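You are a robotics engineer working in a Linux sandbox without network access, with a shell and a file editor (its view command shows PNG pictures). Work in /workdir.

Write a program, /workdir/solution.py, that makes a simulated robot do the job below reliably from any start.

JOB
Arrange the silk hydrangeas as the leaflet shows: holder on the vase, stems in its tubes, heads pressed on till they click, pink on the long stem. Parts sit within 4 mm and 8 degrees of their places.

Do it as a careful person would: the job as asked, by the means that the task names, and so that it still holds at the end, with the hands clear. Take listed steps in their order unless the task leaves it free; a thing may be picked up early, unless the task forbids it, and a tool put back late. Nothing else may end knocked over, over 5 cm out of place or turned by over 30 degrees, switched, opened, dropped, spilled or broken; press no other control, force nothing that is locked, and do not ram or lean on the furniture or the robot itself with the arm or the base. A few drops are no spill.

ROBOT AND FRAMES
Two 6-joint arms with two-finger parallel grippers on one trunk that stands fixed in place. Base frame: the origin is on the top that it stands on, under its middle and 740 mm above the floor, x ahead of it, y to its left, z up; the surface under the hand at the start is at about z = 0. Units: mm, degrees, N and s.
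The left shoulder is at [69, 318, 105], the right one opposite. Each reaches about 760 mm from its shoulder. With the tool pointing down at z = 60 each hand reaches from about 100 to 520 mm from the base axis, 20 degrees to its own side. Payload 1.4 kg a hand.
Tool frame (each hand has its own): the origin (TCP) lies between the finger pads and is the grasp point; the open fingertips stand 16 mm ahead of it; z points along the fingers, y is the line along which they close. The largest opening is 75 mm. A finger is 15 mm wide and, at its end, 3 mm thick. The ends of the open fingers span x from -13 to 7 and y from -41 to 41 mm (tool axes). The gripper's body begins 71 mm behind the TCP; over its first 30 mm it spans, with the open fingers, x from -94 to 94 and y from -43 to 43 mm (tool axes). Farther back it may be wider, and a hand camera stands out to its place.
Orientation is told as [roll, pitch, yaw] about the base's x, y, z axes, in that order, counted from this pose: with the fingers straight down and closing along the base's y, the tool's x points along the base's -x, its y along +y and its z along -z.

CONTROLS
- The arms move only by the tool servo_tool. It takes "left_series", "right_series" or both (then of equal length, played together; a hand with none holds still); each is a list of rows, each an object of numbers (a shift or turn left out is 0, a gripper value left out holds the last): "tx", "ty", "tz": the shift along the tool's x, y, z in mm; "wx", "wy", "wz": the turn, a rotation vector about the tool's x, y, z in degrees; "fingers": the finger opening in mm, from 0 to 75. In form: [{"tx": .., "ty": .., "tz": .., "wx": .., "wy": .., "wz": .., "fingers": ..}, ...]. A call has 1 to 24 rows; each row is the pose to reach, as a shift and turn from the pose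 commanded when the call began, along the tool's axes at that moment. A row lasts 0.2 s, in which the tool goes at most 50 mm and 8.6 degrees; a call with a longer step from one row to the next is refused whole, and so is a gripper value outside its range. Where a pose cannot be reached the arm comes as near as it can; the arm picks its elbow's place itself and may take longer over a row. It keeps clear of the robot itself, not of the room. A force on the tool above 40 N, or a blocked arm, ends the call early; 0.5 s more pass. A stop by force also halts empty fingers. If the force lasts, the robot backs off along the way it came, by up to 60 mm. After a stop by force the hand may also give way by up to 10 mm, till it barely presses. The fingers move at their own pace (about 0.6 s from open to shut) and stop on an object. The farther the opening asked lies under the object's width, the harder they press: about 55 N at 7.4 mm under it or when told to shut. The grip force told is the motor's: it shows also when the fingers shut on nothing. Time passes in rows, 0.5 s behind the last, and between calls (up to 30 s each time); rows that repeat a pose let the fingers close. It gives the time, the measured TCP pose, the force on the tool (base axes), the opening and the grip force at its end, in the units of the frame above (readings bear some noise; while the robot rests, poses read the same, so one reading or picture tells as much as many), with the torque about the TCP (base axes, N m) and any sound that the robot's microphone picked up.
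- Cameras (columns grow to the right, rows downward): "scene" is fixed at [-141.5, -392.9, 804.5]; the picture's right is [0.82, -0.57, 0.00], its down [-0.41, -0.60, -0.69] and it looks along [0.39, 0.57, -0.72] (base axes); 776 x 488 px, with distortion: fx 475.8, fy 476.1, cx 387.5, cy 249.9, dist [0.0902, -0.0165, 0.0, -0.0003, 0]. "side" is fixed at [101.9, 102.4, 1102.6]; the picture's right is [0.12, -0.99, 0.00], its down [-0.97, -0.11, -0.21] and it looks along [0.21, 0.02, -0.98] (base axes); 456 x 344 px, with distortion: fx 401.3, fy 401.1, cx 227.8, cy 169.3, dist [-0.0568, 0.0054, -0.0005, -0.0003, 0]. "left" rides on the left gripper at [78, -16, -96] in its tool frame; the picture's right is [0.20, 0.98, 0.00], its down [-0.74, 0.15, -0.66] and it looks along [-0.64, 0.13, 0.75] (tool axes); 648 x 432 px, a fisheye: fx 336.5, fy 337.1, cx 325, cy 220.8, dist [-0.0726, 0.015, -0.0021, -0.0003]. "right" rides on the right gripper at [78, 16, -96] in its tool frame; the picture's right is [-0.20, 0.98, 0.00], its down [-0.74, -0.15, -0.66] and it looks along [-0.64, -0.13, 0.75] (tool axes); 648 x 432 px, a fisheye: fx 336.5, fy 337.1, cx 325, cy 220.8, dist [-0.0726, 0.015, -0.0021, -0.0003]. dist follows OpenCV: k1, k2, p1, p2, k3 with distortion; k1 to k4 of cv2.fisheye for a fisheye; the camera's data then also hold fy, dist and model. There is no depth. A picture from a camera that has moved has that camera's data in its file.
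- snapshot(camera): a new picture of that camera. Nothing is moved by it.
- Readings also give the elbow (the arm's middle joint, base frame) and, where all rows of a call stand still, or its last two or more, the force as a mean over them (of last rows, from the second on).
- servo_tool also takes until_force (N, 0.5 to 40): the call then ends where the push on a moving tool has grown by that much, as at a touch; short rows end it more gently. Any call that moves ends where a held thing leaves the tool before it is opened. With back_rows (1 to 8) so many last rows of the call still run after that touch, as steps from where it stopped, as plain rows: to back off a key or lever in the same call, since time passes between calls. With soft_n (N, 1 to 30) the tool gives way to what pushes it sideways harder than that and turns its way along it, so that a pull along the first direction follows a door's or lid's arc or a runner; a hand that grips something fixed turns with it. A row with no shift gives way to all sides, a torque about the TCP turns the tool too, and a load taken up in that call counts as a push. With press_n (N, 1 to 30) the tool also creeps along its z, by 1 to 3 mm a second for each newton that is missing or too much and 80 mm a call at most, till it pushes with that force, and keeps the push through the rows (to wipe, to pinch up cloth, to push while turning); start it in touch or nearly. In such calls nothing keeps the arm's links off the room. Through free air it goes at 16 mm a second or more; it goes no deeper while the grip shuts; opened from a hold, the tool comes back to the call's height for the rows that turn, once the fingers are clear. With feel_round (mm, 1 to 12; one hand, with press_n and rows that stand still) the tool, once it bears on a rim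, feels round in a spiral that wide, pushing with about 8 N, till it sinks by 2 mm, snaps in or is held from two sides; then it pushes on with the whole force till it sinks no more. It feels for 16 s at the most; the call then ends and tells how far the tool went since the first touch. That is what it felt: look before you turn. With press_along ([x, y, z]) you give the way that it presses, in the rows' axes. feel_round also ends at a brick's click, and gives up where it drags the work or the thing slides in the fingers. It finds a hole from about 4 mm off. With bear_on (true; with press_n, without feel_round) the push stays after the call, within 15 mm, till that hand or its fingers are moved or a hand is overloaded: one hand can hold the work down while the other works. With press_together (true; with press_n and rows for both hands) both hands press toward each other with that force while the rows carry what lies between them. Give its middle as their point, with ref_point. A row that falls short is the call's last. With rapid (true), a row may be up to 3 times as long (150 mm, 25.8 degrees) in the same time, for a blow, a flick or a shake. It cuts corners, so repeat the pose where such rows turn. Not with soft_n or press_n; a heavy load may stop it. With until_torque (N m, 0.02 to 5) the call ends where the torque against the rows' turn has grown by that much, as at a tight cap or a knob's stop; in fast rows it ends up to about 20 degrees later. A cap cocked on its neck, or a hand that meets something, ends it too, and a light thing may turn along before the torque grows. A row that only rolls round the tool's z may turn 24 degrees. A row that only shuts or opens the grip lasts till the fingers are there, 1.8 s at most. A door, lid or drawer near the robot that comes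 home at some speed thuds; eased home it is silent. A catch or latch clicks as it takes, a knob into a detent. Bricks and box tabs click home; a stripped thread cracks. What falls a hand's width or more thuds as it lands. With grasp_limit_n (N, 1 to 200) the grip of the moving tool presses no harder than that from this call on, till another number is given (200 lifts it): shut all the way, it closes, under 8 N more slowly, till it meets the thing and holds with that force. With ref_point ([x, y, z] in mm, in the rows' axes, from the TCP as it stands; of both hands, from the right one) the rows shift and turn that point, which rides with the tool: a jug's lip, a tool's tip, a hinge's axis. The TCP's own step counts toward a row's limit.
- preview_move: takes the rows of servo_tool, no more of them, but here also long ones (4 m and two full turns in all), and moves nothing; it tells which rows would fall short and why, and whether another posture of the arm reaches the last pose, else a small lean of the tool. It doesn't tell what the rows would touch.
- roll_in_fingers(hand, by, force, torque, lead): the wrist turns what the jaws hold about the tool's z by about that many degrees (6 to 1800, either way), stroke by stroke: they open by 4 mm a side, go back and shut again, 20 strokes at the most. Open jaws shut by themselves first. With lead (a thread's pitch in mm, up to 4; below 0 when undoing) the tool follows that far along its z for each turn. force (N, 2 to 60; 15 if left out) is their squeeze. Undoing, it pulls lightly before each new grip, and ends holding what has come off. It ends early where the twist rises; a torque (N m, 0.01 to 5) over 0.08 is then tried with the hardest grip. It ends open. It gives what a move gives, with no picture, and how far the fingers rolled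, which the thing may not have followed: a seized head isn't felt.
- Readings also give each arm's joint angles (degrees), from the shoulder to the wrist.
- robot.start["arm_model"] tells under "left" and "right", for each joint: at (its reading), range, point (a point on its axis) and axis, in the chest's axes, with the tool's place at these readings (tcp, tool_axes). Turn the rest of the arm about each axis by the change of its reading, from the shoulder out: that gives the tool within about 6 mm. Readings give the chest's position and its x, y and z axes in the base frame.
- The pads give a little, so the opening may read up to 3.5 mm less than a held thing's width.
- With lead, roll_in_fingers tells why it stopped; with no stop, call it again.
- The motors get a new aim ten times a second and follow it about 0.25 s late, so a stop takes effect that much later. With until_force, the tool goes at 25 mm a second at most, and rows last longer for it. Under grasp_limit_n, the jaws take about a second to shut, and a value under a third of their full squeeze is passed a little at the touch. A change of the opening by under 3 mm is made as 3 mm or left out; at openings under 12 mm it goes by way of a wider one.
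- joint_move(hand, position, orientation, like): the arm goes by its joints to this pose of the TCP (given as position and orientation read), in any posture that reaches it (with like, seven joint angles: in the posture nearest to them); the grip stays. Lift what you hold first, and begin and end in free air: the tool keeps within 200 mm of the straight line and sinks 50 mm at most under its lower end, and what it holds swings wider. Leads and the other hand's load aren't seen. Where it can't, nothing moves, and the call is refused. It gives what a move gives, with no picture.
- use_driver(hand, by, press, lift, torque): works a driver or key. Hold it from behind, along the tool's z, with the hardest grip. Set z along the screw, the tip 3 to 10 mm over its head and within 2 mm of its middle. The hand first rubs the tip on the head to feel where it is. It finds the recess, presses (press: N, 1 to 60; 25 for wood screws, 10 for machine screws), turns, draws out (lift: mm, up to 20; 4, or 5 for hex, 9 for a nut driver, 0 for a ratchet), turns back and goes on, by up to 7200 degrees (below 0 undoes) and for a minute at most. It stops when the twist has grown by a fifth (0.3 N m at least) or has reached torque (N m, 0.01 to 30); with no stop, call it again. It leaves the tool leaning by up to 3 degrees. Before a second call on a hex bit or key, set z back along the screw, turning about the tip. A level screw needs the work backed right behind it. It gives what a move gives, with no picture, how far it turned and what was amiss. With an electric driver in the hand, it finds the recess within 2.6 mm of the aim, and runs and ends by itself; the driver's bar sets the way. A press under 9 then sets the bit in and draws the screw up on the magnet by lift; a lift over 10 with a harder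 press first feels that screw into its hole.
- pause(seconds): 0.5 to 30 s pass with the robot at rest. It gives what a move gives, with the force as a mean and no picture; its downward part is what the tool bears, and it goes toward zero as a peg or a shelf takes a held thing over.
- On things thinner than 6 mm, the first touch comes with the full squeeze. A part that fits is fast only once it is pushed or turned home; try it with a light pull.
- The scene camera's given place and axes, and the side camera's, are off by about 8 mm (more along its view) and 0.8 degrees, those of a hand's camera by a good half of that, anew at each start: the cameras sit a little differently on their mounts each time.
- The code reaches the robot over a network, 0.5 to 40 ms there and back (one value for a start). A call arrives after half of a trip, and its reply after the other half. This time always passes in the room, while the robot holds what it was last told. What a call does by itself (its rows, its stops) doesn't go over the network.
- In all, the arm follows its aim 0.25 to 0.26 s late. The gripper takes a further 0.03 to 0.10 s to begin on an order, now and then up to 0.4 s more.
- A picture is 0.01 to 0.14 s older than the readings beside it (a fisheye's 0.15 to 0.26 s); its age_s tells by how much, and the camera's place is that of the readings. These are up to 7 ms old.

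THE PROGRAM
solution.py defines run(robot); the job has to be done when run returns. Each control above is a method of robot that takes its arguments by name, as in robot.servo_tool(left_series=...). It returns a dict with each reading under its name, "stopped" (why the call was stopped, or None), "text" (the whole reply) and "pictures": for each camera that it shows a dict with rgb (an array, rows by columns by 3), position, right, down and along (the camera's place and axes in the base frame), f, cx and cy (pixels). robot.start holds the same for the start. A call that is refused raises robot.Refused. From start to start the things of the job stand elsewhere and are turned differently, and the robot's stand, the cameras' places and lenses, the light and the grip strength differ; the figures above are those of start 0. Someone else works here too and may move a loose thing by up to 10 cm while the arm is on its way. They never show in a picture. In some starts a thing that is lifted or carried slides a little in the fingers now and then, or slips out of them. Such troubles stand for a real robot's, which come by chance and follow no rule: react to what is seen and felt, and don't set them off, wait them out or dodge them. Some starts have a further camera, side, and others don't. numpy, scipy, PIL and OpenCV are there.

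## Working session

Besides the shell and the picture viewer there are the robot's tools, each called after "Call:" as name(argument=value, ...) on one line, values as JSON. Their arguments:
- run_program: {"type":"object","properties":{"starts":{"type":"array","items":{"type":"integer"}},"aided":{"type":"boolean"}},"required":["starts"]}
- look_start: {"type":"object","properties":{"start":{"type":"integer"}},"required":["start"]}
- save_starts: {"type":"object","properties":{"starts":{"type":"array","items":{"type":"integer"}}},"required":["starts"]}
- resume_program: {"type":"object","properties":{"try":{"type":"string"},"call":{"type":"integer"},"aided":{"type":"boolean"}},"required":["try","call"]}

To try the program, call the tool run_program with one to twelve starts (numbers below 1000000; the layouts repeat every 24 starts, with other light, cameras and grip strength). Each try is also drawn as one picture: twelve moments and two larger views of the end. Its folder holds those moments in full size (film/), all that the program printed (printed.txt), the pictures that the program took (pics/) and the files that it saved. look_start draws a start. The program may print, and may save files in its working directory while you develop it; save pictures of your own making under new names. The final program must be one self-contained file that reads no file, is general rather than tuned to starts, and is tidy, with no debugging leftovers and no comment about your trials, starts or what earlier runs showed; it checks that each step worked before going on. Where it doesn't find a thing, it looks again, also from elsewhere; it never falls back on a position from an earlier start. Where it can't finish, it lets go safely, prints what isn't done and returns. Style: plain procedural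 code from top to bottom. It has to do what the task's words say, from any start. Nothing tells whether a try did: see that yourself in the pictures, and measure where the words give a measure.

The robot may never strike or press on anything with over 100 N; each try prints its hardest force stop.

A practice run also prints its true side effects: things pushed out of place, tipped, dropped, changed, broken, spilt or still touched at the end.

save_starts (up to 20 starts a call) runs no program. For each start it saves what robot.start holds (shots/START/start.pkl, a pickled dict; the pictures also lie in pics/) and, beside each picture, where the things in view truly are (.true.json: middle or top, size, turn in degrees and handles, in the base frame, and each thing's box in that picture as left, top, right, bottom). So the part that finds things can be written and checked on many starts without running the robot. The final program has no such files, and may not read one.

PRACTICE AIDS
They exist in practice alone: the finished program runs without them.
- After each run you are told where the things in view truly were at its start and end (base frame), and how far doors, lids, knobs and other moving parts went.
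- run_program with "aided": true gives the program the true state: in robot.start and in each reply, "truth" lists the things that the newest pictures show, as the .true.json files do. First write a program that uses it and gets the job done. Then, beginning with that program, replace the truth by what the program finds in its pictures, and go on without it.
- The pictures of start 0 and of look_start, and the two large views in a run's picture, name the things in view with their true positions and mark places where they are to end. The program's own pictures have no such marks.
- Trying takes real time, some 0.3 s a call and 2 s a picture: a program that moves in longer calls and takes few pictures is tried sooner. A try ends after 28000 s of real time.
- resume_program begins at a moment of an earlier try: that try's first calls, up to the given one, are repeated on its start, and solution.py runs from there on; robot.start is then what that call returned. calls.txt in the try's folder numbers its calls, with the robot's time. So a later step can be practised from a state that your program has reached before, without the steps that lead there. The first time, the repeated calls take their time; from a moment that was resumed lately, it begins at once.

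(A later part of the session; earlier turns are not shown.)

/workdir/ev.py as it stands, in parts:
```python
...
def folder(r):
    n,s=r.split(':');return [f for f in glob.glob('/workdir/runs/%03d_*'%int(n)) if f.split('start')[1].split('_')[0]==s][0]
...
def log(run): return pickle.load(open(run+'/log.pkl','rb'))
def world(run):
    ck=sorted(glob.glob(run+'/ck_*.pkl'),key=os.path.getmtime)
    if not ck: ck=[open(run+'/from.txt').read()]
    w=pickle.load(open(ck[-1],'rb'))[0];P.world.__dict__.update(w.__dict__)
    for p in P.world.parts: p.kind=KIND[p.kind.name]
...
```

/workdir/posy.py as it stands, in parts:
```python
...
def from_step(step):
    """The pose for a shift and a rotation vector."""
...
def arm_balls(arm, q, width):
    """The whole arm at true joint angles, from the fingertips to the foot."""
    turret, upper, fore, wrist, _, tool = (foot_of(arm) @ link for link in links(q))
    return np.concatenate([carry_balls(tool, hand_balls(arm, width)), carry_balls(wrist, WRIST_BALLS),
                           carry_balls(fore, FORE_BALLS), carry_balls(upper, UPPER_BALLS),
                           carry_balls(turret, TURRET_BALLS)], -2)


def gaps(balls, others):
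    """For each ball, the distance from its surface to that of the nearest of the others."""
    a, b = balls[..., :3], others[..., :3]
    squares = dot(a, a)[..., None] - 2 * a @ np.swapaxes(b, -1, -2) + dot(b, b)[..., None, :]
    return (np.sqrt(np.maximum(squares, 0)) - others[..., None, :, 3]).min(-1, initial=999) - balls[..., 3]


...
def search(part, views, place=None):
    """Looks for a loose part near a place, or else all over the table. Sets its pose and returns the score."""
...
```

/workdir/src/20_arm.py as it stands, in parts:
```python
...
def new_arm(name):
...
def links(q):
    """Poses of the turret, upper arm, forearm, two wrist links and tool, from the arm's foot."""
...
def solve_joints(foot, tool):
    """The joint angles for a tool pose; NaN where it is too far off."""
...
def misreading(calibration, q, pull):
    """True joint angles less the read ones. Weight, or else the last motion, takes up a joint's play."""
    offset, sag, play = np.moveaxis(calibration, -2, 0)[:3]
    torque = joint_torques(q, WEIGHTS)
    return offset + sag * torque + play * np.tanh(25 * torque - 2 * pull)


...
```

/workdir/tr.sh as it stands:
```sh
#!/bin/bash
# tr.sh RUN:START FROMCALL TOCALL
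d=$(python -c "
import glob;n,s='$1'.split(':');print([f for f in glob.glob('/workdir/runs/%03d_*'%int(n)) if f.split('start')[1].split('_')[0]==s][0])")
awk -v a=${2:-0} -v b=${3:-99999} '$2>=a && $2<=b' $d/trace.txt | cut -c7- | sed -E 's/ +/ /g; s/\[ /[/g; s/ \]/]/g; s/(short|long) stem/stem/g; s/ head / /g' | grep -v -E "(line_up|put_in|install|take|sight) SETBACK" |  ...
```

Call:
run_program(starts=[18,26,30,31,35,36,38,43], aided=true)

```text
start 18: the program ran to its end; ended at 1921 s after 1245 calls; force stops 0; side effects: none; picture: runs/026_start18/film.png
truly, at the start (base frame, mm): posy vase middle [327.0, -50.0, 40.0], turned -171.0 degrees; stem holder middle [149.0, -411.0, 32.0], turned -97.0 degrees; long flower stem middle [519.0, 162.0, 31.0], turned -43.0 degrees; short flower stem middle [282.0, 221.0, 29.0], turned -100.0 degrees; short flower stem middle [123.0, 150.0, 19.0], turned 109.0 degrees; hydrangea head middle [234.0, -406.0, 56.0], turned -85.0 degrees; hydrangea head middle [344.0, -272.0, 56.0], turned -85.0 degrees; hydrangea head middle [353.0, -397.0, 56.0], turned -85.0 degrees; parts board middle [295.0, 215.0, 17.0], turned -90.0 degrees; parts board middle [288.0, -337.0, 15.0], turned -85.0 degrees; leaflet middle [547.0, -76.0, 133.0], turned -93.0 degrees
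truly, at the end (base frame, mm): posy vase middle [327.0, -50.0, 40.0], turned -171.0 degrees; stem holder middle [327.0, -50.0, 97.0], turned 157.0 degrees; long flower stem middle [381.0, -46.0, 151.0], turned 3.0 degrees; short flower stem middle [299.0, -10.0, 133.0], turned 123.0 degrees; short flower stem middle [306.0, -94.0, 133.0], turned -115.0 degrees; hydrangea head middle [395.0, -43.0, 244.0], turned 43.0 degrees; hydrangea head middle [294.0, -6.0, 210.0], turned -112.0 degrees; hydrangea head middle [304.0, -101.0, 210.0], turned 24.0 degrees; parts board middle [288.0, -337.0, 15.0], turned -86.0 degrees; parts board middle [295.0, 215.0, 17.0], turned -90.0 degrees
/workdir/runs/026_start18
Trying again: the short stem lies badly in the fingers.
The posy is finished.
calls 1245 pics 195 real 2939 robot 2695 cpu 183 mem 410

start 26: the program ran to its end; ended at 1800 s after 1192 calls; force stops 0; side effects: none; picture: runs/026_start26/film.png
truly, at the start (base frame, mm): posy vase middle [331.0, 190.0, 40.0], turned -24.0 degrees; stem holder middle [254.0, -95.0, 35.0], turned -123.0 degrees; long flower stem middle [404.0, 512.0, 38.0], turned 132.0 degrees; short flower stem middle [272.0, 557.0, 21.0], turned -97.0 degrees; short flower stem middle [205.0, 359.0, 20.0], turned 151.0 degrees; hydrangea head middle [304.0, -191.0, 56.0], turned -83.0 degrees; hydrangea head middle [407.0, -52.0, 56.0], turned -83.0 degrees; hydrangea head middle [423.0, -176.0, 56.0], turned -83.0 degrees; parts board middle [354.0, 416.0, 17.0], turned -89.0 degrees; parts board middle [355.0, -119.0, 15.0], turned -83.0 degrees; leaflet middle [623.0, 199.0, 133.0], turned -88.0 degrees
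truly, at the end (base frame, mm): posy vase middle [331.0, 190.0, 40.0], turned -24.0 degrees; stem holder middle [331.0, 190.0, 97.0], turned -89.0 degrees; long flower stem middle [385.0, 188.0, 151.0], turned -2.0 degrees; short flower stem middle [307.0, 232.0, 133.0], turned 121.0 degrees; short flower stem middle [305.0, 149.0, 133.0], turned -124.0 degrees; hydrangea head middle [399.0, 189.0, 244.0], turned -103.0 degrees; hydrangea head middle [303.0, 142.0, 210.0], turned -29.0 degrees; hydrangea head middle [302.0, 237.0, 210.0], turned -76.0 degrees; parts board middle [354.0, 416.0, 17.0], turned -89.0 degrees
truly, parts that move: hall door lever turns from 0 (shut) to 40 (open) degrees: -0 at the start, -0 to -0 on the way, -0 at the end
/workdir/runs/026_start26
Trying again: the vase is not where it should be.
Trying again: the white head does not go in.
The posy is finished.
calls 1192 pics 189 real 2854 robot 2655 cpu 140 mem 412

start 30: the program ran to its end; ended at 1125 s after 767 calls; force stops 0; side effects: posy stem2 is still touched; picture: runs/026_start30/film.png
truly, at the start (base frame, mm): posy vase middle [313.0, 177.0, 40.0], turned 149.0 degrees; stem holder middle [179.0, -148.0, 35.0], turned -171.0 degrees; long flower stem middle [429.0, 259.0, 31.0], turned -78.0 degrees; short flower stem middle [239.0, 403.0, 27.0], turned -99.0 degrees; short flower stem middle [287.0, 325.0, 27.0], turned 17.0 degrees; hydrangea head middle [229.0, -280.0, 56.0], turned -93.0 degrees; hydrangea head middle [355.0, -162.0, 56.0], turned -93.0 degrees; hydrangea head middle [349.0, -286.0, 56.0], turned -93.0 degrees; parts board middle [292.0, -218.0, 15.0], turned -93.0 degrees; parts board middle [306.0, 420.0, 17.0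], turned -89.0 degrees; leaflet middle [575.0, 131.0, 133.0], turned -88.0 degrees
truly, at the end (base frame, mm): posy vase middle [313.0, 177.0, 40.0], turned 149.0 degrees; stem holder middle [313.0, 177.0, 97.0], turned -87.0 degrees; long flower stem middle [367.0, 180.0, 151.0], turned 5.0 degrees; short flower stem middle [289.0, 135.0, 133.0], turned -120.0 degrees; short flower stem middle [262.0, -361.0, 330.0], turned 52.0 degrees; hydrangea head middle [229.0, -280.0, 56.0], turned -93.0 degrees; hydrangea head middle [355.0, -162.0, 56.0], turned -93.0 degrees; hydrangea head middle [349.0, -286.0, 56.0], turned -93.0 degrees; parts board middle [306.0, 420.0, 17.0], turned -89.0 degrees; parts board middle [292.0, -218.0, 15.0], turned -93.0 degrees
truly, parts that move: hall door lever turns from 0 (shut) to 40 (open) degrees: -0 at the start, -0 to -0 on the way, -0 at the end
/workdir/runs/026_start30
Trying again: the left arm cannot go that way.
Trying again: the left arm cannot go that way.
Trying again: the left arm cannot go that way.
Trying again: the left arm cannot go that way.
Trying again: the left arm cannot go that way.
Trying again: the left arm cannot go that way.
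Trying again: the left arm cannot go that way.
Trying again: the left arm cannot go that way.
Trying again: the left arm cannot go that way.
Trying again: the left arm cannot go that way.
Trying again: the left arm cannot go that way.
Trying again: the left arm cannot go that way.
Giving up: the short stem does not get into its place.
Not in place: pink head, white head, white head, short stem.
calls 767 pics 114 real 1732 robot 1584 cpu 92 mem 415

start 31: the program ran to its end; ended at 1629 s after 1079 calls; force stops 0; side effects: none; picture: runs/026_start31/film.png
truly, at the start (base frame, mm): posy vase middle [352.0, 211.0, 40.0], turned 88.0 degrees; stem holder middle [301.0, -94.0, 33.0], turned -125.0 degrees; long flower stem middle [241.0, 636.0, 14.0], turned -31.0 degrees; short flower stem middle [217.0, 509.0, 21.0], turned 19.0 degrees; short flower stem middle [286.0, 420.0, 31.0], turned 147.0 degrees; hydrangea head middle [346.0, -261.0, 56.0], turned -101.0 degrees; hydrangea head middle [488.0, -162.0, 56.0], turned -101.0 degrees; hydrangea head middle [463.0, -285.0, 56.0], turned -101.0 degrees; parts board middle [417.0, -209.0, 15.0], turned -101.0 degrees; parts board middle [353.0, 457.0, 17.0], turned -92.0 degrees; leaflet middle [606.0, 194.0, 133.0], turned -92.0 degrees; parts board middle [335.0, 465.0, -280.0], turned -90.0 degrees
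truly, at the end (base frame, mm): posy vase middle [352.0, 211.0, 40.0], turned 88.0 degrees; stem holder middle [352.0, 210.0, 97.0], turned -89.0 degrees; long flower stem middle [406.0, 209.0, 151.0], turned -1.0 degrees; short flower stem middle [327.0, 169.0, 133.0], turned -122.0 degrees; short flower stem middle [328.0, 252.0, 133.0], turned 120.0 degrees; hydrangea head middle [420.0, 211.0, 244.0], turned -72.0 degrees; hydrangea head middle [323.0, 258.0, 210.0], turned -21.0 degrees; hydrangea head middle [324.0, 162.0, 210.0], turned -36.0 degrees; parts board middle [353.0, 457.0, 17.0], turned -92.0 degrees; parts board middle [417.0, -209.0, 15.0], turned -101.0 degrees
truly, parts that move: hall door lever turns from 0 (shut) to 40 (open) degrees: -0 at the start, -0 to -0 on the way, -0 at the end
/workdir/runs/026_start31
Trying again: the left arm has no free way.
The posy is finished.
calls 1079 pics 171 real 2591 robot 2394 cpu 139 mem 409

start 35: the program ran to its end; ended at 2333 s after 1535 calls; force stops 0; side effects: none; picture: runs/026_start35/film.png
truly, at the start (base frame, mm): posy vase middle [390.0, 172.0, 40.0], turned 63.0 degrees; stem holder middle [209.0, -6.0, 31.0], turned -153.0 degrees; long flower stem middle [354.0, 567.0, 38.0], turned -165.0 degrees; short flower stem middle [239.0, 536.0, 33.0], turned -37.0 degrees; short flower stem middle [298.0, 306.0, 21.0], turned -43.0 degrees; hydrangea head middle [281.0, -130.0, 56.0], turned -99.0 degrees; hydrangea head middle [419.0, -25.0, 56.0], turned -99.0 degrees; hydrangea head middle [400.0, -149.0, 56.0], turned -99.0 degrees; parts board middle [331.0, 491.0, 17.0], turned -81.0 degrees; leaflet middle [622.0, 171.0, 133.0], turned -87.0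 degrees; parts board middle [350.0, -75.0, 15.0], turned -99.0 degrees
truly, at the end (base frame, mm): posy vase middle [390.0, 172.0, 40.0], turned 63.0 degrees; stem holder middle [389.0, 172.0, 97.0], turned -91.0 degrees; long flower stem middle [444.0, 172.0, 151.0], turned 3.0 degrees; short flower stem middle [368.0, 216.0, 133.0], turned 115.0 degrees; short flower stem middle [365.0, 131.0, 133.0], turned -117.0 degrees; hydrangea head middle [458.0, 172.0, 244.0], turned -66.0 degrees; hydrangea head middle [361.0, 125.0, 210.0], turned -125.0 degrees; hydrangea head middle [363.0, 221.0, 210.0], turned -102.0 degrees; parts board middle [331.0, 491.0, 17.0], turned -81.0 degrees
truly, parts that move: hall door lever turns from 0 (shut) to 40 (open) degrees: -0 at the start, -0 to -0 on the way, -0 at the end
/workdir/runs/026_start35
Trying again: the white head has missed the pin.
The posy is finished.
calls 1535 pics 245 real 3559 robot 3311 cpu 186 mem 415

start 36: the program ran to its end; ended at 2950 s after 1947 calls; force stops 0; side effects: posy head2 is still touched; picture: runs/026_start36/film.png
truly, at the start (base frame, mm): posy vase middle [351.0, 186.0, 40.0], turned -24.0 degrees; stem holder middle [189.0, -191.0, 27.0], turned -8.0 degrees; long flower stem middle [360.0, 353.0, 38.0], turned -151.0 degrees; short flower stem middle [245.0, 471.0, 27.0], turned 167.0 degrees; short flower stem middle [170.0, 374.0, 20.0], turned 156.0 degrees; hydrangea head middle [302.0, -204.0, 56.0], turned -87.0 degrees; hydrangea head middle [416.0, -74.0, 56.0], turned -87.0 degrees; hydrangea head middle [422.0, -199.0, 56.0], turned -87.0 degrees; parts board middle [323.0, 442.0, 17.0], turned -89.0 degrees; parts board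 middle [359.0, -136.0, 15.0], turned -87.0 degrees; leaflet middle [632.0, 192.0, 133.0], turned -91.0 degrees
truly, at the end (base frame, mm): posy vase middle [351.0, 186.0, 40.0], turned -24.0 degrees; stem holder middle [351.0, 187.0, 97.0], turned 25.0 degrees; long flower stem middle [405.0, 182.0, 151.0], turned -2.0 degrees; short flower stem middle [323.0, 147.0, 133.0], turned -124.0 degrees; short flower stem middle [333.0, 231.0, 133.0], turned 112.0 degrees; hydrangea head middle [419.0, 182.0, 244.0], turned -18.0 degrees; hydrangea head middle [416.0, -74.0, 56.0], turned -88.0 degrees; hydrangea head middle [240.0, -372.0, 341.0], turned -106.0 degrees; parts board middle [323.0, 442.0, 17.0], turned -89.0 degrees; parts board middle [359.0, -136.0, 15.0], turned -87.0 degrees
truly, parts that move: hall door lever turns from 0 (shut) to 40 (open) degrees: -0 at the start, -0 to -0 on the way, -0 at the end
/workdir/runs/026_start36
Trying again: dropped on purpose.
Trying again: dropped on purpose.
Trying again: the holder is not where it should be.
Trying again: the holder is not where it should be.
Trying again: dropped on purpose.
Trying again: the fingers missed the white head.
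Trying again: the fingers missed the white head.
Trying again: the fingers missed the white head.
Trying again: the white head lies badly in the fingers.
Trying again: the white head is not where it should be.
Trying again: the white head is not where it should be.
Trying again: the white head lies badly in the fingers.
Trying again: the white head is not where it should be.
Trying again: the white head is not where it should be.
Trying again: the white head is not where it should be.
Trying again: the white head is not where it should be.
Trying again: the white head is not where it should be.
Giving up: the white head does not get into its place.
Not in place: white head, white head.
calls 1947 pics 294 real 4221 robot 3941 cpu 218 mem 410

start 38: the program ran to its end; ended at 1318 s after 838 calls; force stops 0; side effects: none; picture: runs/026_start38/film.png
truly, at the start (base frame, mm): posy vase middle [349.0, 178.0, 40.0], turned 166.0 degrees; stem holder middle [211.0, -138.0, 31.0], turned -163.0 degrees; long flower stem middle [383.0, 370.0, 38.0], turned 167.0 degrees; short flower stem middle [199.0, 307.0, 19.0], turned -81.0 degrees; short flower stem middle [271.0, 432.0, 27.0], turned -83.0 degrees; hydrangea head middle [298.0, -158.0, 56.0], turned -88.0 degrees; hydrangea head middle [413.0, -29.0, 56.0], turned -88.0 degrees; hydrangea head middle [418.0, -154.0, 56.0], turned -88.0 degrees; parts board middle [355.0, 423.0, 17.0], turned -87.0 degrees; parts board middle [356.0, -91.0, 15.0], turned -88.0 degrees; leaflet middle [625.0, 179.0, 133.0], turned -90.0 degrees
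truly, at the end (base frame, mm): posy vase middle [349.0, 178.0, 40.0], turned 166.0 degrees; stem holder middle [349.0, 177.0, 97.0], turned -87.0 degrees; long flower stem middle [403.0, 180.0, 151.0], turned 5.0 degrees; short flower stem middle [379.0, 301.0, 20.0], turned -106.0 degrees; short flower stem middle [326.0, 135.0, 133.0], turned -117.0 degrees; hydrangea head middle [298.0, -158.0, 56.0], turned -88.0 degrees; hydrangea head middle [413.0, -29.0, 56.0], turned -88.0 degrees; hydrangea head middle [418.0, -154.0, 56.0], turned -88.0 degrees; parts board middle [355.0, 423.0, 17.0], turned -87.0 degrees
truly, parts that move: hall door lever turns from 0 (shut) to 40 (open) degrees: -0 at the start, -0 to -0 on the way, -0 at the end
/workdir/runs/026_start38
Trying again: dropped on purpose.
Trying again: dropped on purpose.
Trying again: there is no spot to lay the short stem down.
Trying again: there is no spot to lay the short stem down.
Trying again: there is no spot to lay the short stem down.
Trying again: there is no spot to lay the short stem down.
Trying again: there is no spot to lay the short stem down.
Trying again: there is no spot to lay the short stem down.
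Trying again: there is no spot to lay the short stem down.
Trying again: there is no spot to lay the short stem down.
Trying again: there is no spot to lay the short stem down.
Trying again: there is no spot to lay the short stem down.
Trying again: there is no spot to lay the short stem down.
Trying again: there is no spot to lay the short stem down.
Trying again: there is no spot to lay the short stem down.
Giving up: the short stem does not get into its place.
Not in place: pink head, white head, white head, short stem.
calls 838 pics 137 real 2061 robot 1851 cpu 149 mem 412

start 43: the program ran to its end; ended at 2548 s after 1683 calls; force stops 0; side effects: none; picture: runs/026_start43/film.png
truly, at the start (base frame, mm): posy vase middle [340.0, -54.0, 40.0], turned -101.0 degrees; stem holder middle [298.0, -260.0, 35.0], turned 122.0 degrees; long flower stem middle [396.0, 415.0, 38.0], turned 116.0 degrees; short flower stem middle [243.0, 155.0, 21.0], turned 44.0 degrees; short flower stem middle [325.0, 238.0, 29.0], turned 135.0 degrees; hydrangea head middle [298.0, -426.0, 56.0], turned -83.0 degrees; hydrangea head middle [401.0, -288.0, 56.0], turned -83.0 degrees; hydrangea head middle [417.0, -412.0, 56.0], turned -83.0 degrees; parts board middle [320.0, 307.0, 17.0], turned -86.0 degrees; parts board middle [349.0, -354.0, 15.0], turned -83.0 degrees; leaflet middle [609.0, 4.0, 133.0], turned -90.0 degrees
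truly, at the end (base frame, mm): posy vase middle [331.0, -105.0, 40.0], turned -102.0 degrees; stem holder middle [331.0, -105.0, 97.0], turned 147.0 degrees; long flower stem middle [385.0, -110.0, 151.0], turned -5.0 degrees; short flower stem middle [303.0, -145.0, 134.0], turned -126.0 degrees; short flower stem middle [309.0, -62.0, 133.0], turned 118.0 degrees; hydrangea head middle [399.0, -110.0, 244.0], turned -58.0 degrees; hydrangea head middle [301.0, -152.0, 210.0], turned -27.0 degrees; hydrangea head middle [305.0, -56.0, 210.0], turned -115.0 degrees; parts board middle [320.0, 307.0, 17.0], turned -86.0 degrees; parts board middle [349.0, -355.0, 15.0], turned -83.0 degrees
/workdir/runs/026_start43
Trying again: the short stem does not line up.
Trying again: the white head has moved.
Trying again: the fingers missed the white head.
Trying again: the white head has moved.
Trying again: the white head has moved.
Trying again: the white head has moved.
The posy is finished.
calls 1683 pics 289 real 3736 robot 3439 cpu 229 mem 418
```

```bash
cd /workdir; ./tr.sh 26:30 560 650 200 | grep -v "hold " | tail -30; cat > t40.py <<'E'
import ev,numpy as np,posy as P,sys
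np.set_printoptions(precision=1,suppress=True,linewidth=200)
for spec in sys.argv[1:]:
    L=ev.log(ev.folder(spec));k0=0
    for i,(n,k,r,s) in enumerate(L):
        if n=='preview_move' and 'fall short' in r['text']:
            a=list(k)[0][0]=='r';rows=list(k.values())[0];st=np.array([[x[a] for a in('tx','ty','tz','wx','wy','wz')] for x in rows])
            q=P.solve_joints(np.eye(4),P.links(s[a])[-1]@P.from_step(st));k0+=1
            if k0<4: print(spec,i+1,len(rows),r['text'][:300],'\n  from',s[a],'to',q[-1],'other',s[1-a])
E
python t40.py 26:30
```

```text
 568 creep left -> [-0.5 -0.1 -0.8 -1.8 0.2 0.9] F [1.7 3.4 0.2] 
 569 lift <stem 7>
 578 creep left 6 2 -> [0.1 -0.3 -0.4 0.5 -0.4 0.6] F [0. -1. -2.4] 
 579 confirm <stem 7> [v579l] 1.50 -> False (fit 0.30 cov 0.78) => [298.9 194.9 142.3] az 118 tilt 19.5 moved [0. -0. 0. -0. -0. -0.] 
 587 confirm <stem 7> [v579l v584r v587r] 12 -> True (fit 0.83 cov 0.67) => [299.2 194.7 144.5] az 114 tilt 19.3 moved [-0.8 -0.9 1.2 0.2 1.5 -1.4] 
 587 choose <stem 7> None 2.00 -> plan(left cost 1.8 grip [-35.6 0.3 55.5 -108.3 105.7 -35.8]) 
 587 put_in <stem 7> plan(left cost 1.8 grip [-35.6 0.3 55.5 -108.3 105.7 -35.8])
 597 line_up <stem 7> .
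 597 sight <stem 7> False
 606 confirm <stem 7> [v602r v605r v606l] 4 -> True (fit 0.88 cov 0.71) => [297.9 192.5 145.3] az 115 tilt 18.1 moved [-0.9 -0.2 0.5 -0. 0.6 -1.6] 
 606 confirm <holder 1> [v602r v605r v606l] 4 -> True (fit 0.69 cov 0.93) => [313.2 168. 81.] az 10 tilt 1.1 moved [-0.5 -0.4 1.9 -0. 0.1 0.6] 
 606 measure [<stem 7> <holder 1>] [v602r v605r v606l] 1.50 [298.4 191.2 145.6] az 115 tilt 18.9 moved [-1.4 0.2 -0.1 -0. 0.8 -0.] fit 0.85 ; [313.4 167.8 81.] az 22 tilt 1.0 moved [0.2 -0.2 0. -0.2 -
 606 choose <stem 7> None [0.] 0.50 -> plan(left cost 1.9 grip [-35.4 2.6 55.1 -110. 105.3 -37.8]) 
 613 creep left 10 0.80 -> [-0.9 0.8 0.2 0.8 -0.3 0.7] F [1.7 0.6 2.5] 
 613 sight <stem 7> True
 618 confirm <stem 7> [v614r v617r v618l] 1.50 -> True (fit 0.79 cov 0.68) => [299. 189. 126.5] az 113 tilt 13.6 moved [3.8 0.9 -1.3 0.3 -3.1 -1.3] 
 618 confirm <holder 1> [v614r v617r v618l] 1.50 -> True (fit 0.73 cov 0.94) => [311.8 168.4 79.7] az -16 tilt 1.6 moved [-1.6 0.7 -1.3 0.8 0.5 -0.4] 
 618 measure [<stem 7> <holder 1>] [v614r v617r v618l] 1.50 [299.2 188.5 126.6] az 113 tilt 13.9 moved [-0.5 0.1 0. 0. 0.3 -0.] fit 0.79 ; [311.7 168.3 79.7] az -9 tilt 1.5 moved [-0.1 -0.1 0. -0.2 0.
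 618 choose <stem 7> None [0.] 0.50 -> plan(left cost 1.9 grip [-36.9 -0.7 55.7 -111.1 102.3 -35.6]) 
 623 creep left 10 0.80 -> [0.6 0.1 0.8 0.3 -1. 1.1] F [0.6 0.9 -0.5] 
 623 line_up -> . (4s)
 640 creep left 3 0.90 -> [0.6 0.1 0.4 0.7 -0.9 1.2] F [0.1 -2.5 1.2] 
 640 draw_back left 22
 645 creep left 15 3 -> [0.7 -0.8 -0.2 -0.4 -0.7 0.8] F [0.3 3.8 -3.3] 
 647 misfit <stem 7> -> [0.6 8.4 1.1 1.2] 
 647 misfit <stem 7> -> [0.6 8.4 1.1 1.2] 
 647 sight <stem 7>
26:30 695 24 left hand would fall short: row 20, 21, 22, 23, 24 (row 20: the arm would meet the other arm; short by 13.0 mm and 5.0 degrees; no clear posture reaches the last pose from here; it does with the tool turned by [-1.0, -13.0, 7.0] degrees about the base axes) 
  from [ 26.1 -30.3  79.4  81.2  -0.8   2.3] to [ 38.3  -9.7 116.9  57.4  45.9 -63.4] other [80.8 41.5 45.9 43.6 55.3 21.7]
26:30 713 19 left hand would fall short: row 14, 15, 16, 17, 18, 19 (row 14: the arm would meet the other arm; short by 7.0 mm and 2.0 degrees; no clear posture reaches the last pose from here; it does with the tool turned by [14.0, 5.0, 1.0] degrees about the base axes) 
  from [ 26.1 -30.3  79.4  81.2  -0.8   2.3] to [ 22.8  -9.9 108.7  79.8  39.9  48.4] other [81.2 39.9 49.4 40.2 54.6 18.9]
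26:30 717 24 left hand would fall short: row 8, 9, 10, 11, 12, 13, 14, 15, 16, 17, 18, 19, 20, 21, 22, 23, 24 (row 8: the arm would meet the other arm; short by 11.0 mm and 3.0 degrees; another posture of the arm reaches the last pose) 
  from [ 26.1 -30.3  79.4  81.2  -0.8   2.3] to [ 31.7  15.8 115.   72.3  71.8 -36.5] other [81.1 40.1 48.9 40.8 54.5 19.2]
```

```bash
cd /workdir; cat > t40.py <<'E'
import ev,numpy as np,posy as P,sys,re
np.set_printoptions(precision=1,suppress=True,linewidth=200)
names=['tip']*10+['finger']*26+['palm']*9+['motor']*2+['bracket']*4+['cam']+['wrist%d'%i for i in range(3)]+['fore%d'%i for i in range(6)]+['upper']*5+['turret']*3
for spec in sys.argv[1:]:
    run=ev.folder(spec);L=ev.log(run);ev.world(run);A=P.world.arms
    for i,(n,k,r,s) in enumerate(L):
        if 'left_position' in r: last=r
        if n=='preview_move' and 'fall short' in r['text']:
            a=int(list(k)[0][0]=='r');rows=list(k.values())[0];st=np.array([[x[a] for a in('tx','ty','tz','wx','wy','wz')] for x in rows])
            q=P.solve_joints(np.eye(4),P.links(s[a])[-1]@P.from_step(st));m=re.search(r'\(row (\d+): ([^;]*); short by ([\d.]+)',r['text']);row=int(m[1])-1
            w=[last[x.name+'_gripper_width'] for x in A];tj=lambda x,q:q+P.misreading(x.calibration,q,0)
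            B=P.arm_balls(A[a],tj(A[a],q[row]),w[a]);C=P.arm_balls(A[1-a],tj(A[1-a],s[1-a]),w[1-a]);g=P.gaps(B,C);h=P.gaps(C,B)
            print(spec,i+1,m[2],m[3],'gap %.0f'%g.min(),names[g.argmin()],names[h.argmin()],q[row],s[1-a])
E
python t40.py 26:30 26:18 26:26 26:31 26:35 26:36 26:38 26:43 25:1 25:3 25:4 25:5 25:17 25:20; ./tr.sh 26:30 645 700 200 | grep -v "hold " | tail -22
```

```text
26:30 695 the arm would meet the other arm 13.0 gap 44 fore3 wrist2 [ 39.5 -13.3 109.7  52.   39.7 -51.6] [80.8 41.5 45.9 43.6 55.3 21.7]
26:30 713 the arm would meet the other arm 7.0 gap 33 fore3 wrist2 [ 22.9 -10.9 107.3  79.9  38.   46.2] [81.2 39.9 49.4 40.2 54.6 18.9]
26:30 717 the arm would meet the other arm 11.0 gap 32 fore0 wrist2 [ 32.1  -3.9  79.5  79.   21.6 -12.6] [81.1 40.1 48.9 40.8 54.5 19.2]
26:30 720 the arm would meet the other arm 6.0 gap 34 fore3 wrist2 [12.8 -5.9 89.9 82.1 15.3 72.6] [81.1 40.1 48.9 40.8 54.5 19.2]
26:30 723 the arm would meet the other arm 11.0 gap 39 cam palm [ 37.  -10.6 101.5  63.7  28.3 -20.8] [81.1 40.1 48.9 40.8 54.5 19.2]
26:30 726 the arm would meet the other arm 18.0 gap 38 fore0 wrist2 [ 41.8  -8.7  90.7  46.7 -18.2   8. ] [81.1 40.1 48.9 40.8 54.5 19.2]
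26:30 729 the arm would meet the other arm 5.0 gap 37 fore0 wrist2 [ 34.6  -7.6  86.   67.   34.1 -13.6] [81.1 40.1 48.9 40.8 54.5 19.2]
26:30 732 the arm would meet the other arm 14.0 gap 36 cam finger [ 39.6 -12.  103.5  73.   32.7 -47.6] [81.1 40.1 48.9 40.8 54.5 19.2]
26:30 735 the arm would meet the other arm 8.0 gap 34 cam palm [ 37.6 -15.3 120.7  74.1  47.4  -7.3] [81.1 40.1 48.9 40.8 54.5 19.2]
26:30 740 the arm would meet the other arm 5.0 gap 34 fore3 wrist2 [ 32.5 -15.6 122.1  51.8  38.5 -87.2] [81.1 40.1 48.9 40.8 54.5 19.2]
26:30 743 the arm would meet the other arm 6.0 gap 34 fore3 wrist2 [ 34.7 -16.3 126.8  47.9  38.6 -77.6] [81.1 40.1 48.9 40.8 54.5 19.2]
26:30 751 the arm would meet the other arm 4.0 gap 46 fore3 wrist2 [ 43.5 -15.7 110.   74.2  53.7   1.2] [81.1 40.1 48.9 40.8 54.5 19.2]
 647 misfit <stem 7> -> [0.6 8.4 1.1 1.2] 
 647 sight <stem 7>
 656 confirm <stem 7> [v651l v656r] 4 -> True (fit 0.79 cov 0.98) => [306.9 179.3 94.2] az 122 tilt 18.4 moved [-1.9 -1.4 -8.2 -1.6 3.6 21.5] 
 656 confirm <holder 1> [v651l v656r] 4 -> True (fit 0.75 cov 0.88) => [313.2 167.7 79.5] az 22 tilt 1.1 moved [1.5 -0.6 -0.2 -0.7 -0.5 0.4] 
 656 measure [<stem 7> <holder 1>] [v651l v656r] 1.50 [307.1 179.2 94.3] az 122 tilt 18.7 moved [-0.3 -0. 0. 0.1 0.3 0.] fit 0.74 ; [313.3 167.7 79.5] az 23 tilt 1.1 moved [0. -0.1 0. -0. -0. -0.1] fi
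 661 misfit <stem 7> -> [0.6 0.9 2.3 23.] 
 661 misfit <stem 7> -> [0.6 0.9 2.3 23.] 
 661 plan_for <stem 7>
 661 choose <stem 7> -> plan(right cost 2.0 grip [61.9 -0. 37.7 -83.9 -92.4 51.]) (4s)
 661 plan_for -> plan(right cost 2.0 grip [61.9 -0. 37.7 -83.9 -92.4 51.]) (4s)
 661 take <stem 7> plan(right cost 2.0 grip [61.9 -0. 37.7 -83.9 -92.4 51.])
 669 confirm <stem 7> [v651l v656r v669r] 1 -> True (fit 0.74 cov 0.93) (fit 0.82 cov 0.99) => [307. 179. 95.6] az 122 tilt 19.1 moved [-0.4 0.4 1.3 0.1 0.3 0.4] 
 681 creep right -> [1.4 0.2 -2.2 1. -0.8 -0.8] F [-0.6 -4.6 -3.2] 
 682 lift <stem 7>
 691 creep right 6 2 -> [-0.7 0.6 -0.6 -2.2 -1.6 0.9] F [-2.2 -7.8 -5.] 
 692 confirm <stem 7> [v692r] 1.50 -> True (fit 0.86 cov 0.97) => [296.8 190.2 143.2] az 124 tilt 17.2 moved [0.3 2.4 -1.5 0.9 0.1 12.6] 
 692 choose <stem 7> None 2.00 -> plan(right cost 1.0 grip [63.1 1.5 37.5 -94.5 -83.4 60.2]) 
 692 put_in <stem 7> plan(right cost 1.0 grip [63.1 1.5 37.5 -94.5 -83.4 60.2])
 694 line_up <stem 7> .
 694 sight <stem 7> False
 696 creep right 6 2 -> [-0.5 -0. 2.3 -0.1 -0.2 -0.1] F [0.2 -9.1 -2.9] 
 698 locate_vase
```

```bash
cd /workdir; cat >> t40.py <<'E'
            N=[P.new_arm(x.name) for x in A];B=P.arm_balls(N[a],q[row],w[a]);C=P.arm_balls(N[1-a],s[1-a],w[1-a]);g=P.gaps(B,C);h=P.gaps(C,B);print('    nominal %.0f'%g.min(),names[g.argmin()],names[h.argmin()],w,end='')
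    print([x.calibration[0] for x in A])
E
python t40.py 26:30 | grep -o "nominal.*\]2\|nominal.*" | cut -c1-150
```

```text
nominal 36 fore3 wrist2 [0.0, 7.0]26:30 713 the arm would meet the other arm 7.0 gap 33 fore3 wrist2 [ 22.9 -10.9 107.3  79.9  38.   46.2] [81.2 39.9 
nominal 26 fore3 wrist2 [0.0, 7.0]26:30 717 the arm would meet the other arm 11.0 gap 32 fore0 wrist2 [ 32.1  -3.9  79.5  79.   21.6 -12.6] [81.1 40.1
nominal 25 fore0 wrist2 [0.0, 7.0]26:30 720 the arm would meet the other arm 6.0 gap 34 fore3 wrist2 [12.8 -5.9 89.9 82.1 15.3 72.6] [81.1 40.1 48.9 4
nominal 26 fore3 wrist2 [0.0, 7.0]26:30 723 the arm would meet the other arm 11.0 gap 39 cam palm [ 37.  -10.6 101.5  63.7  28.3 -20.8] [81.1 40.1 48.
nominal 34 fore0 wrist2 [0.0, 7.0]26:30 726 the arm would meet the other arm 18.0 gap 38 fore0 wrist2 [ 41.8  -8.7  90.7  46.7 -18.2   8. ] [81.1 40.1
nominal 29 fore0 wrist2 [0.0, 7.0]26:30 729 the arm would meet the other arm 5.0 gap 37 fore0 wrist2 [ 34.6  -7.6  86.   67.   34.1 -13.6] [81.1 40.1 
nominal 30 fore0 wrist2 [0.0, 7.0]26:30 732 the arm would meet the other arm 14.0 gap 36 cam finger [ 39.6 -12.  103.5  73.   32.7 -47.6] [81.1 40.1 4
nominal 34 cam finger [0.0, 7.0]26:30 735 the arm would meet the other arm 8.0 gap 34 cam palm [ 37.6 -15.3 120.7  74.1  47.4  -7.3] [81.1 40.1 48.9 4
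nominal 31 cam palm [0.0, 7.0]26:30 740 the arm would meet the other arm 5.0 gap 34 fore3 wrist2 [ 32.5 -15.6 122.1  51.8  38.5 -87.2] [81.1 40.1 48.9
nominal 28 fore3 wrist2 [0.0, 7.0]26:30 743 the arm would meet the other arm 6.0 gap 34 fore3 wrist2 [ 34.7 -16.3 126.8  47.9  38.6 -77.6] [81.1 40.1 
nominal 29 fore3 wrist2 [0.0, 7.0]26:30 751 the arm would meet the other arm 4.0 gap 46 fore3 wrist2 [ 43.5 -15.7 110.   74.2  53.7   1.2] [81.1 40.1 
nominal 37 fore3 wrist2 [0.0, 7.0][array([-1.1,  0.2,  0.3, -1.5,  0.8, -2.3]), array([-1.1,  0.3,  0.3,  2. ,  0.8, -1.8])]
```

```bash
cd /workdir; ls; wc -l src/*.py; cat solution.py; cat dev_solution.py
```

```text
__pycache__
build.py
cache.py
cal.py
cal2.py
design.py
dev.py
dev2.py
dev_solution.py
ed.py
edge.py
ev.py
fing.py
fitk.py
g_fing.py
g_grip.py
g_holder.py
g_stem.py
geo.py
kin0.py
lib0.py
pics
posy.py
runs
sfm.py
shots
solution.py
src
start0
t1.py
t10.py
t11.py
t12.py
t13.py
t14.py
t15.py
t16.py
t17.py
t18.py
t19.py
t2.py
t20.py
t21.py
t22.py
t23.py
t24.py
t25.py
t26.py
t27.py
t28.py
t29.py
t3.py
t30.py
t31.py
t32.py
t33.py
t34.py
t35.py
t36.py
t37.py
t38.py
t39.py
t4.py
t40.py
t5.py
t6.py
t7.py
t8.py
t9.py
tmp
tools.py
tr.sh
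   26 src/00_head.py
   74 src/10_geom.py
  180 src/20_arm.py
   46 src/25_body.py
   75 src/30_cam.py
  103 src/40_cal.py
  132 src/45_parts.py
  341 src/46_find.py
  195 src/50_path.py
   33 src/60_survey.py
  140 src/65_look.py
  152 src/70_plan.py
  159 src/80_handle.py
  114 src/90_run.py
 1770 total
import sys,os;sys.path.insert(0,'/workdir')
import dev2,posy
def run(robot):
    print(os.getcwd())
    y=robot.start['truth']
    vase=[t['centre'][:2] for t in y if t['name']=='posy vase']
    if vase and abs(vase[0][0]-351)+abs(vase[0][1]-186)<3: dev2.with_drops({1:.1,5:.4,3:.3})
    if vase and abs(vase[0][0]-349)+abs(vase[0][1]-178)<3: dev2.with_drops({6:.1,7:.7,2:.1})
    dev2.logged(robot,posy.run)
import sys;sys.path.insert(0,'/workdir')
import dev2,posy
def run(robot): dev2.logged(robot,posy.run)
```

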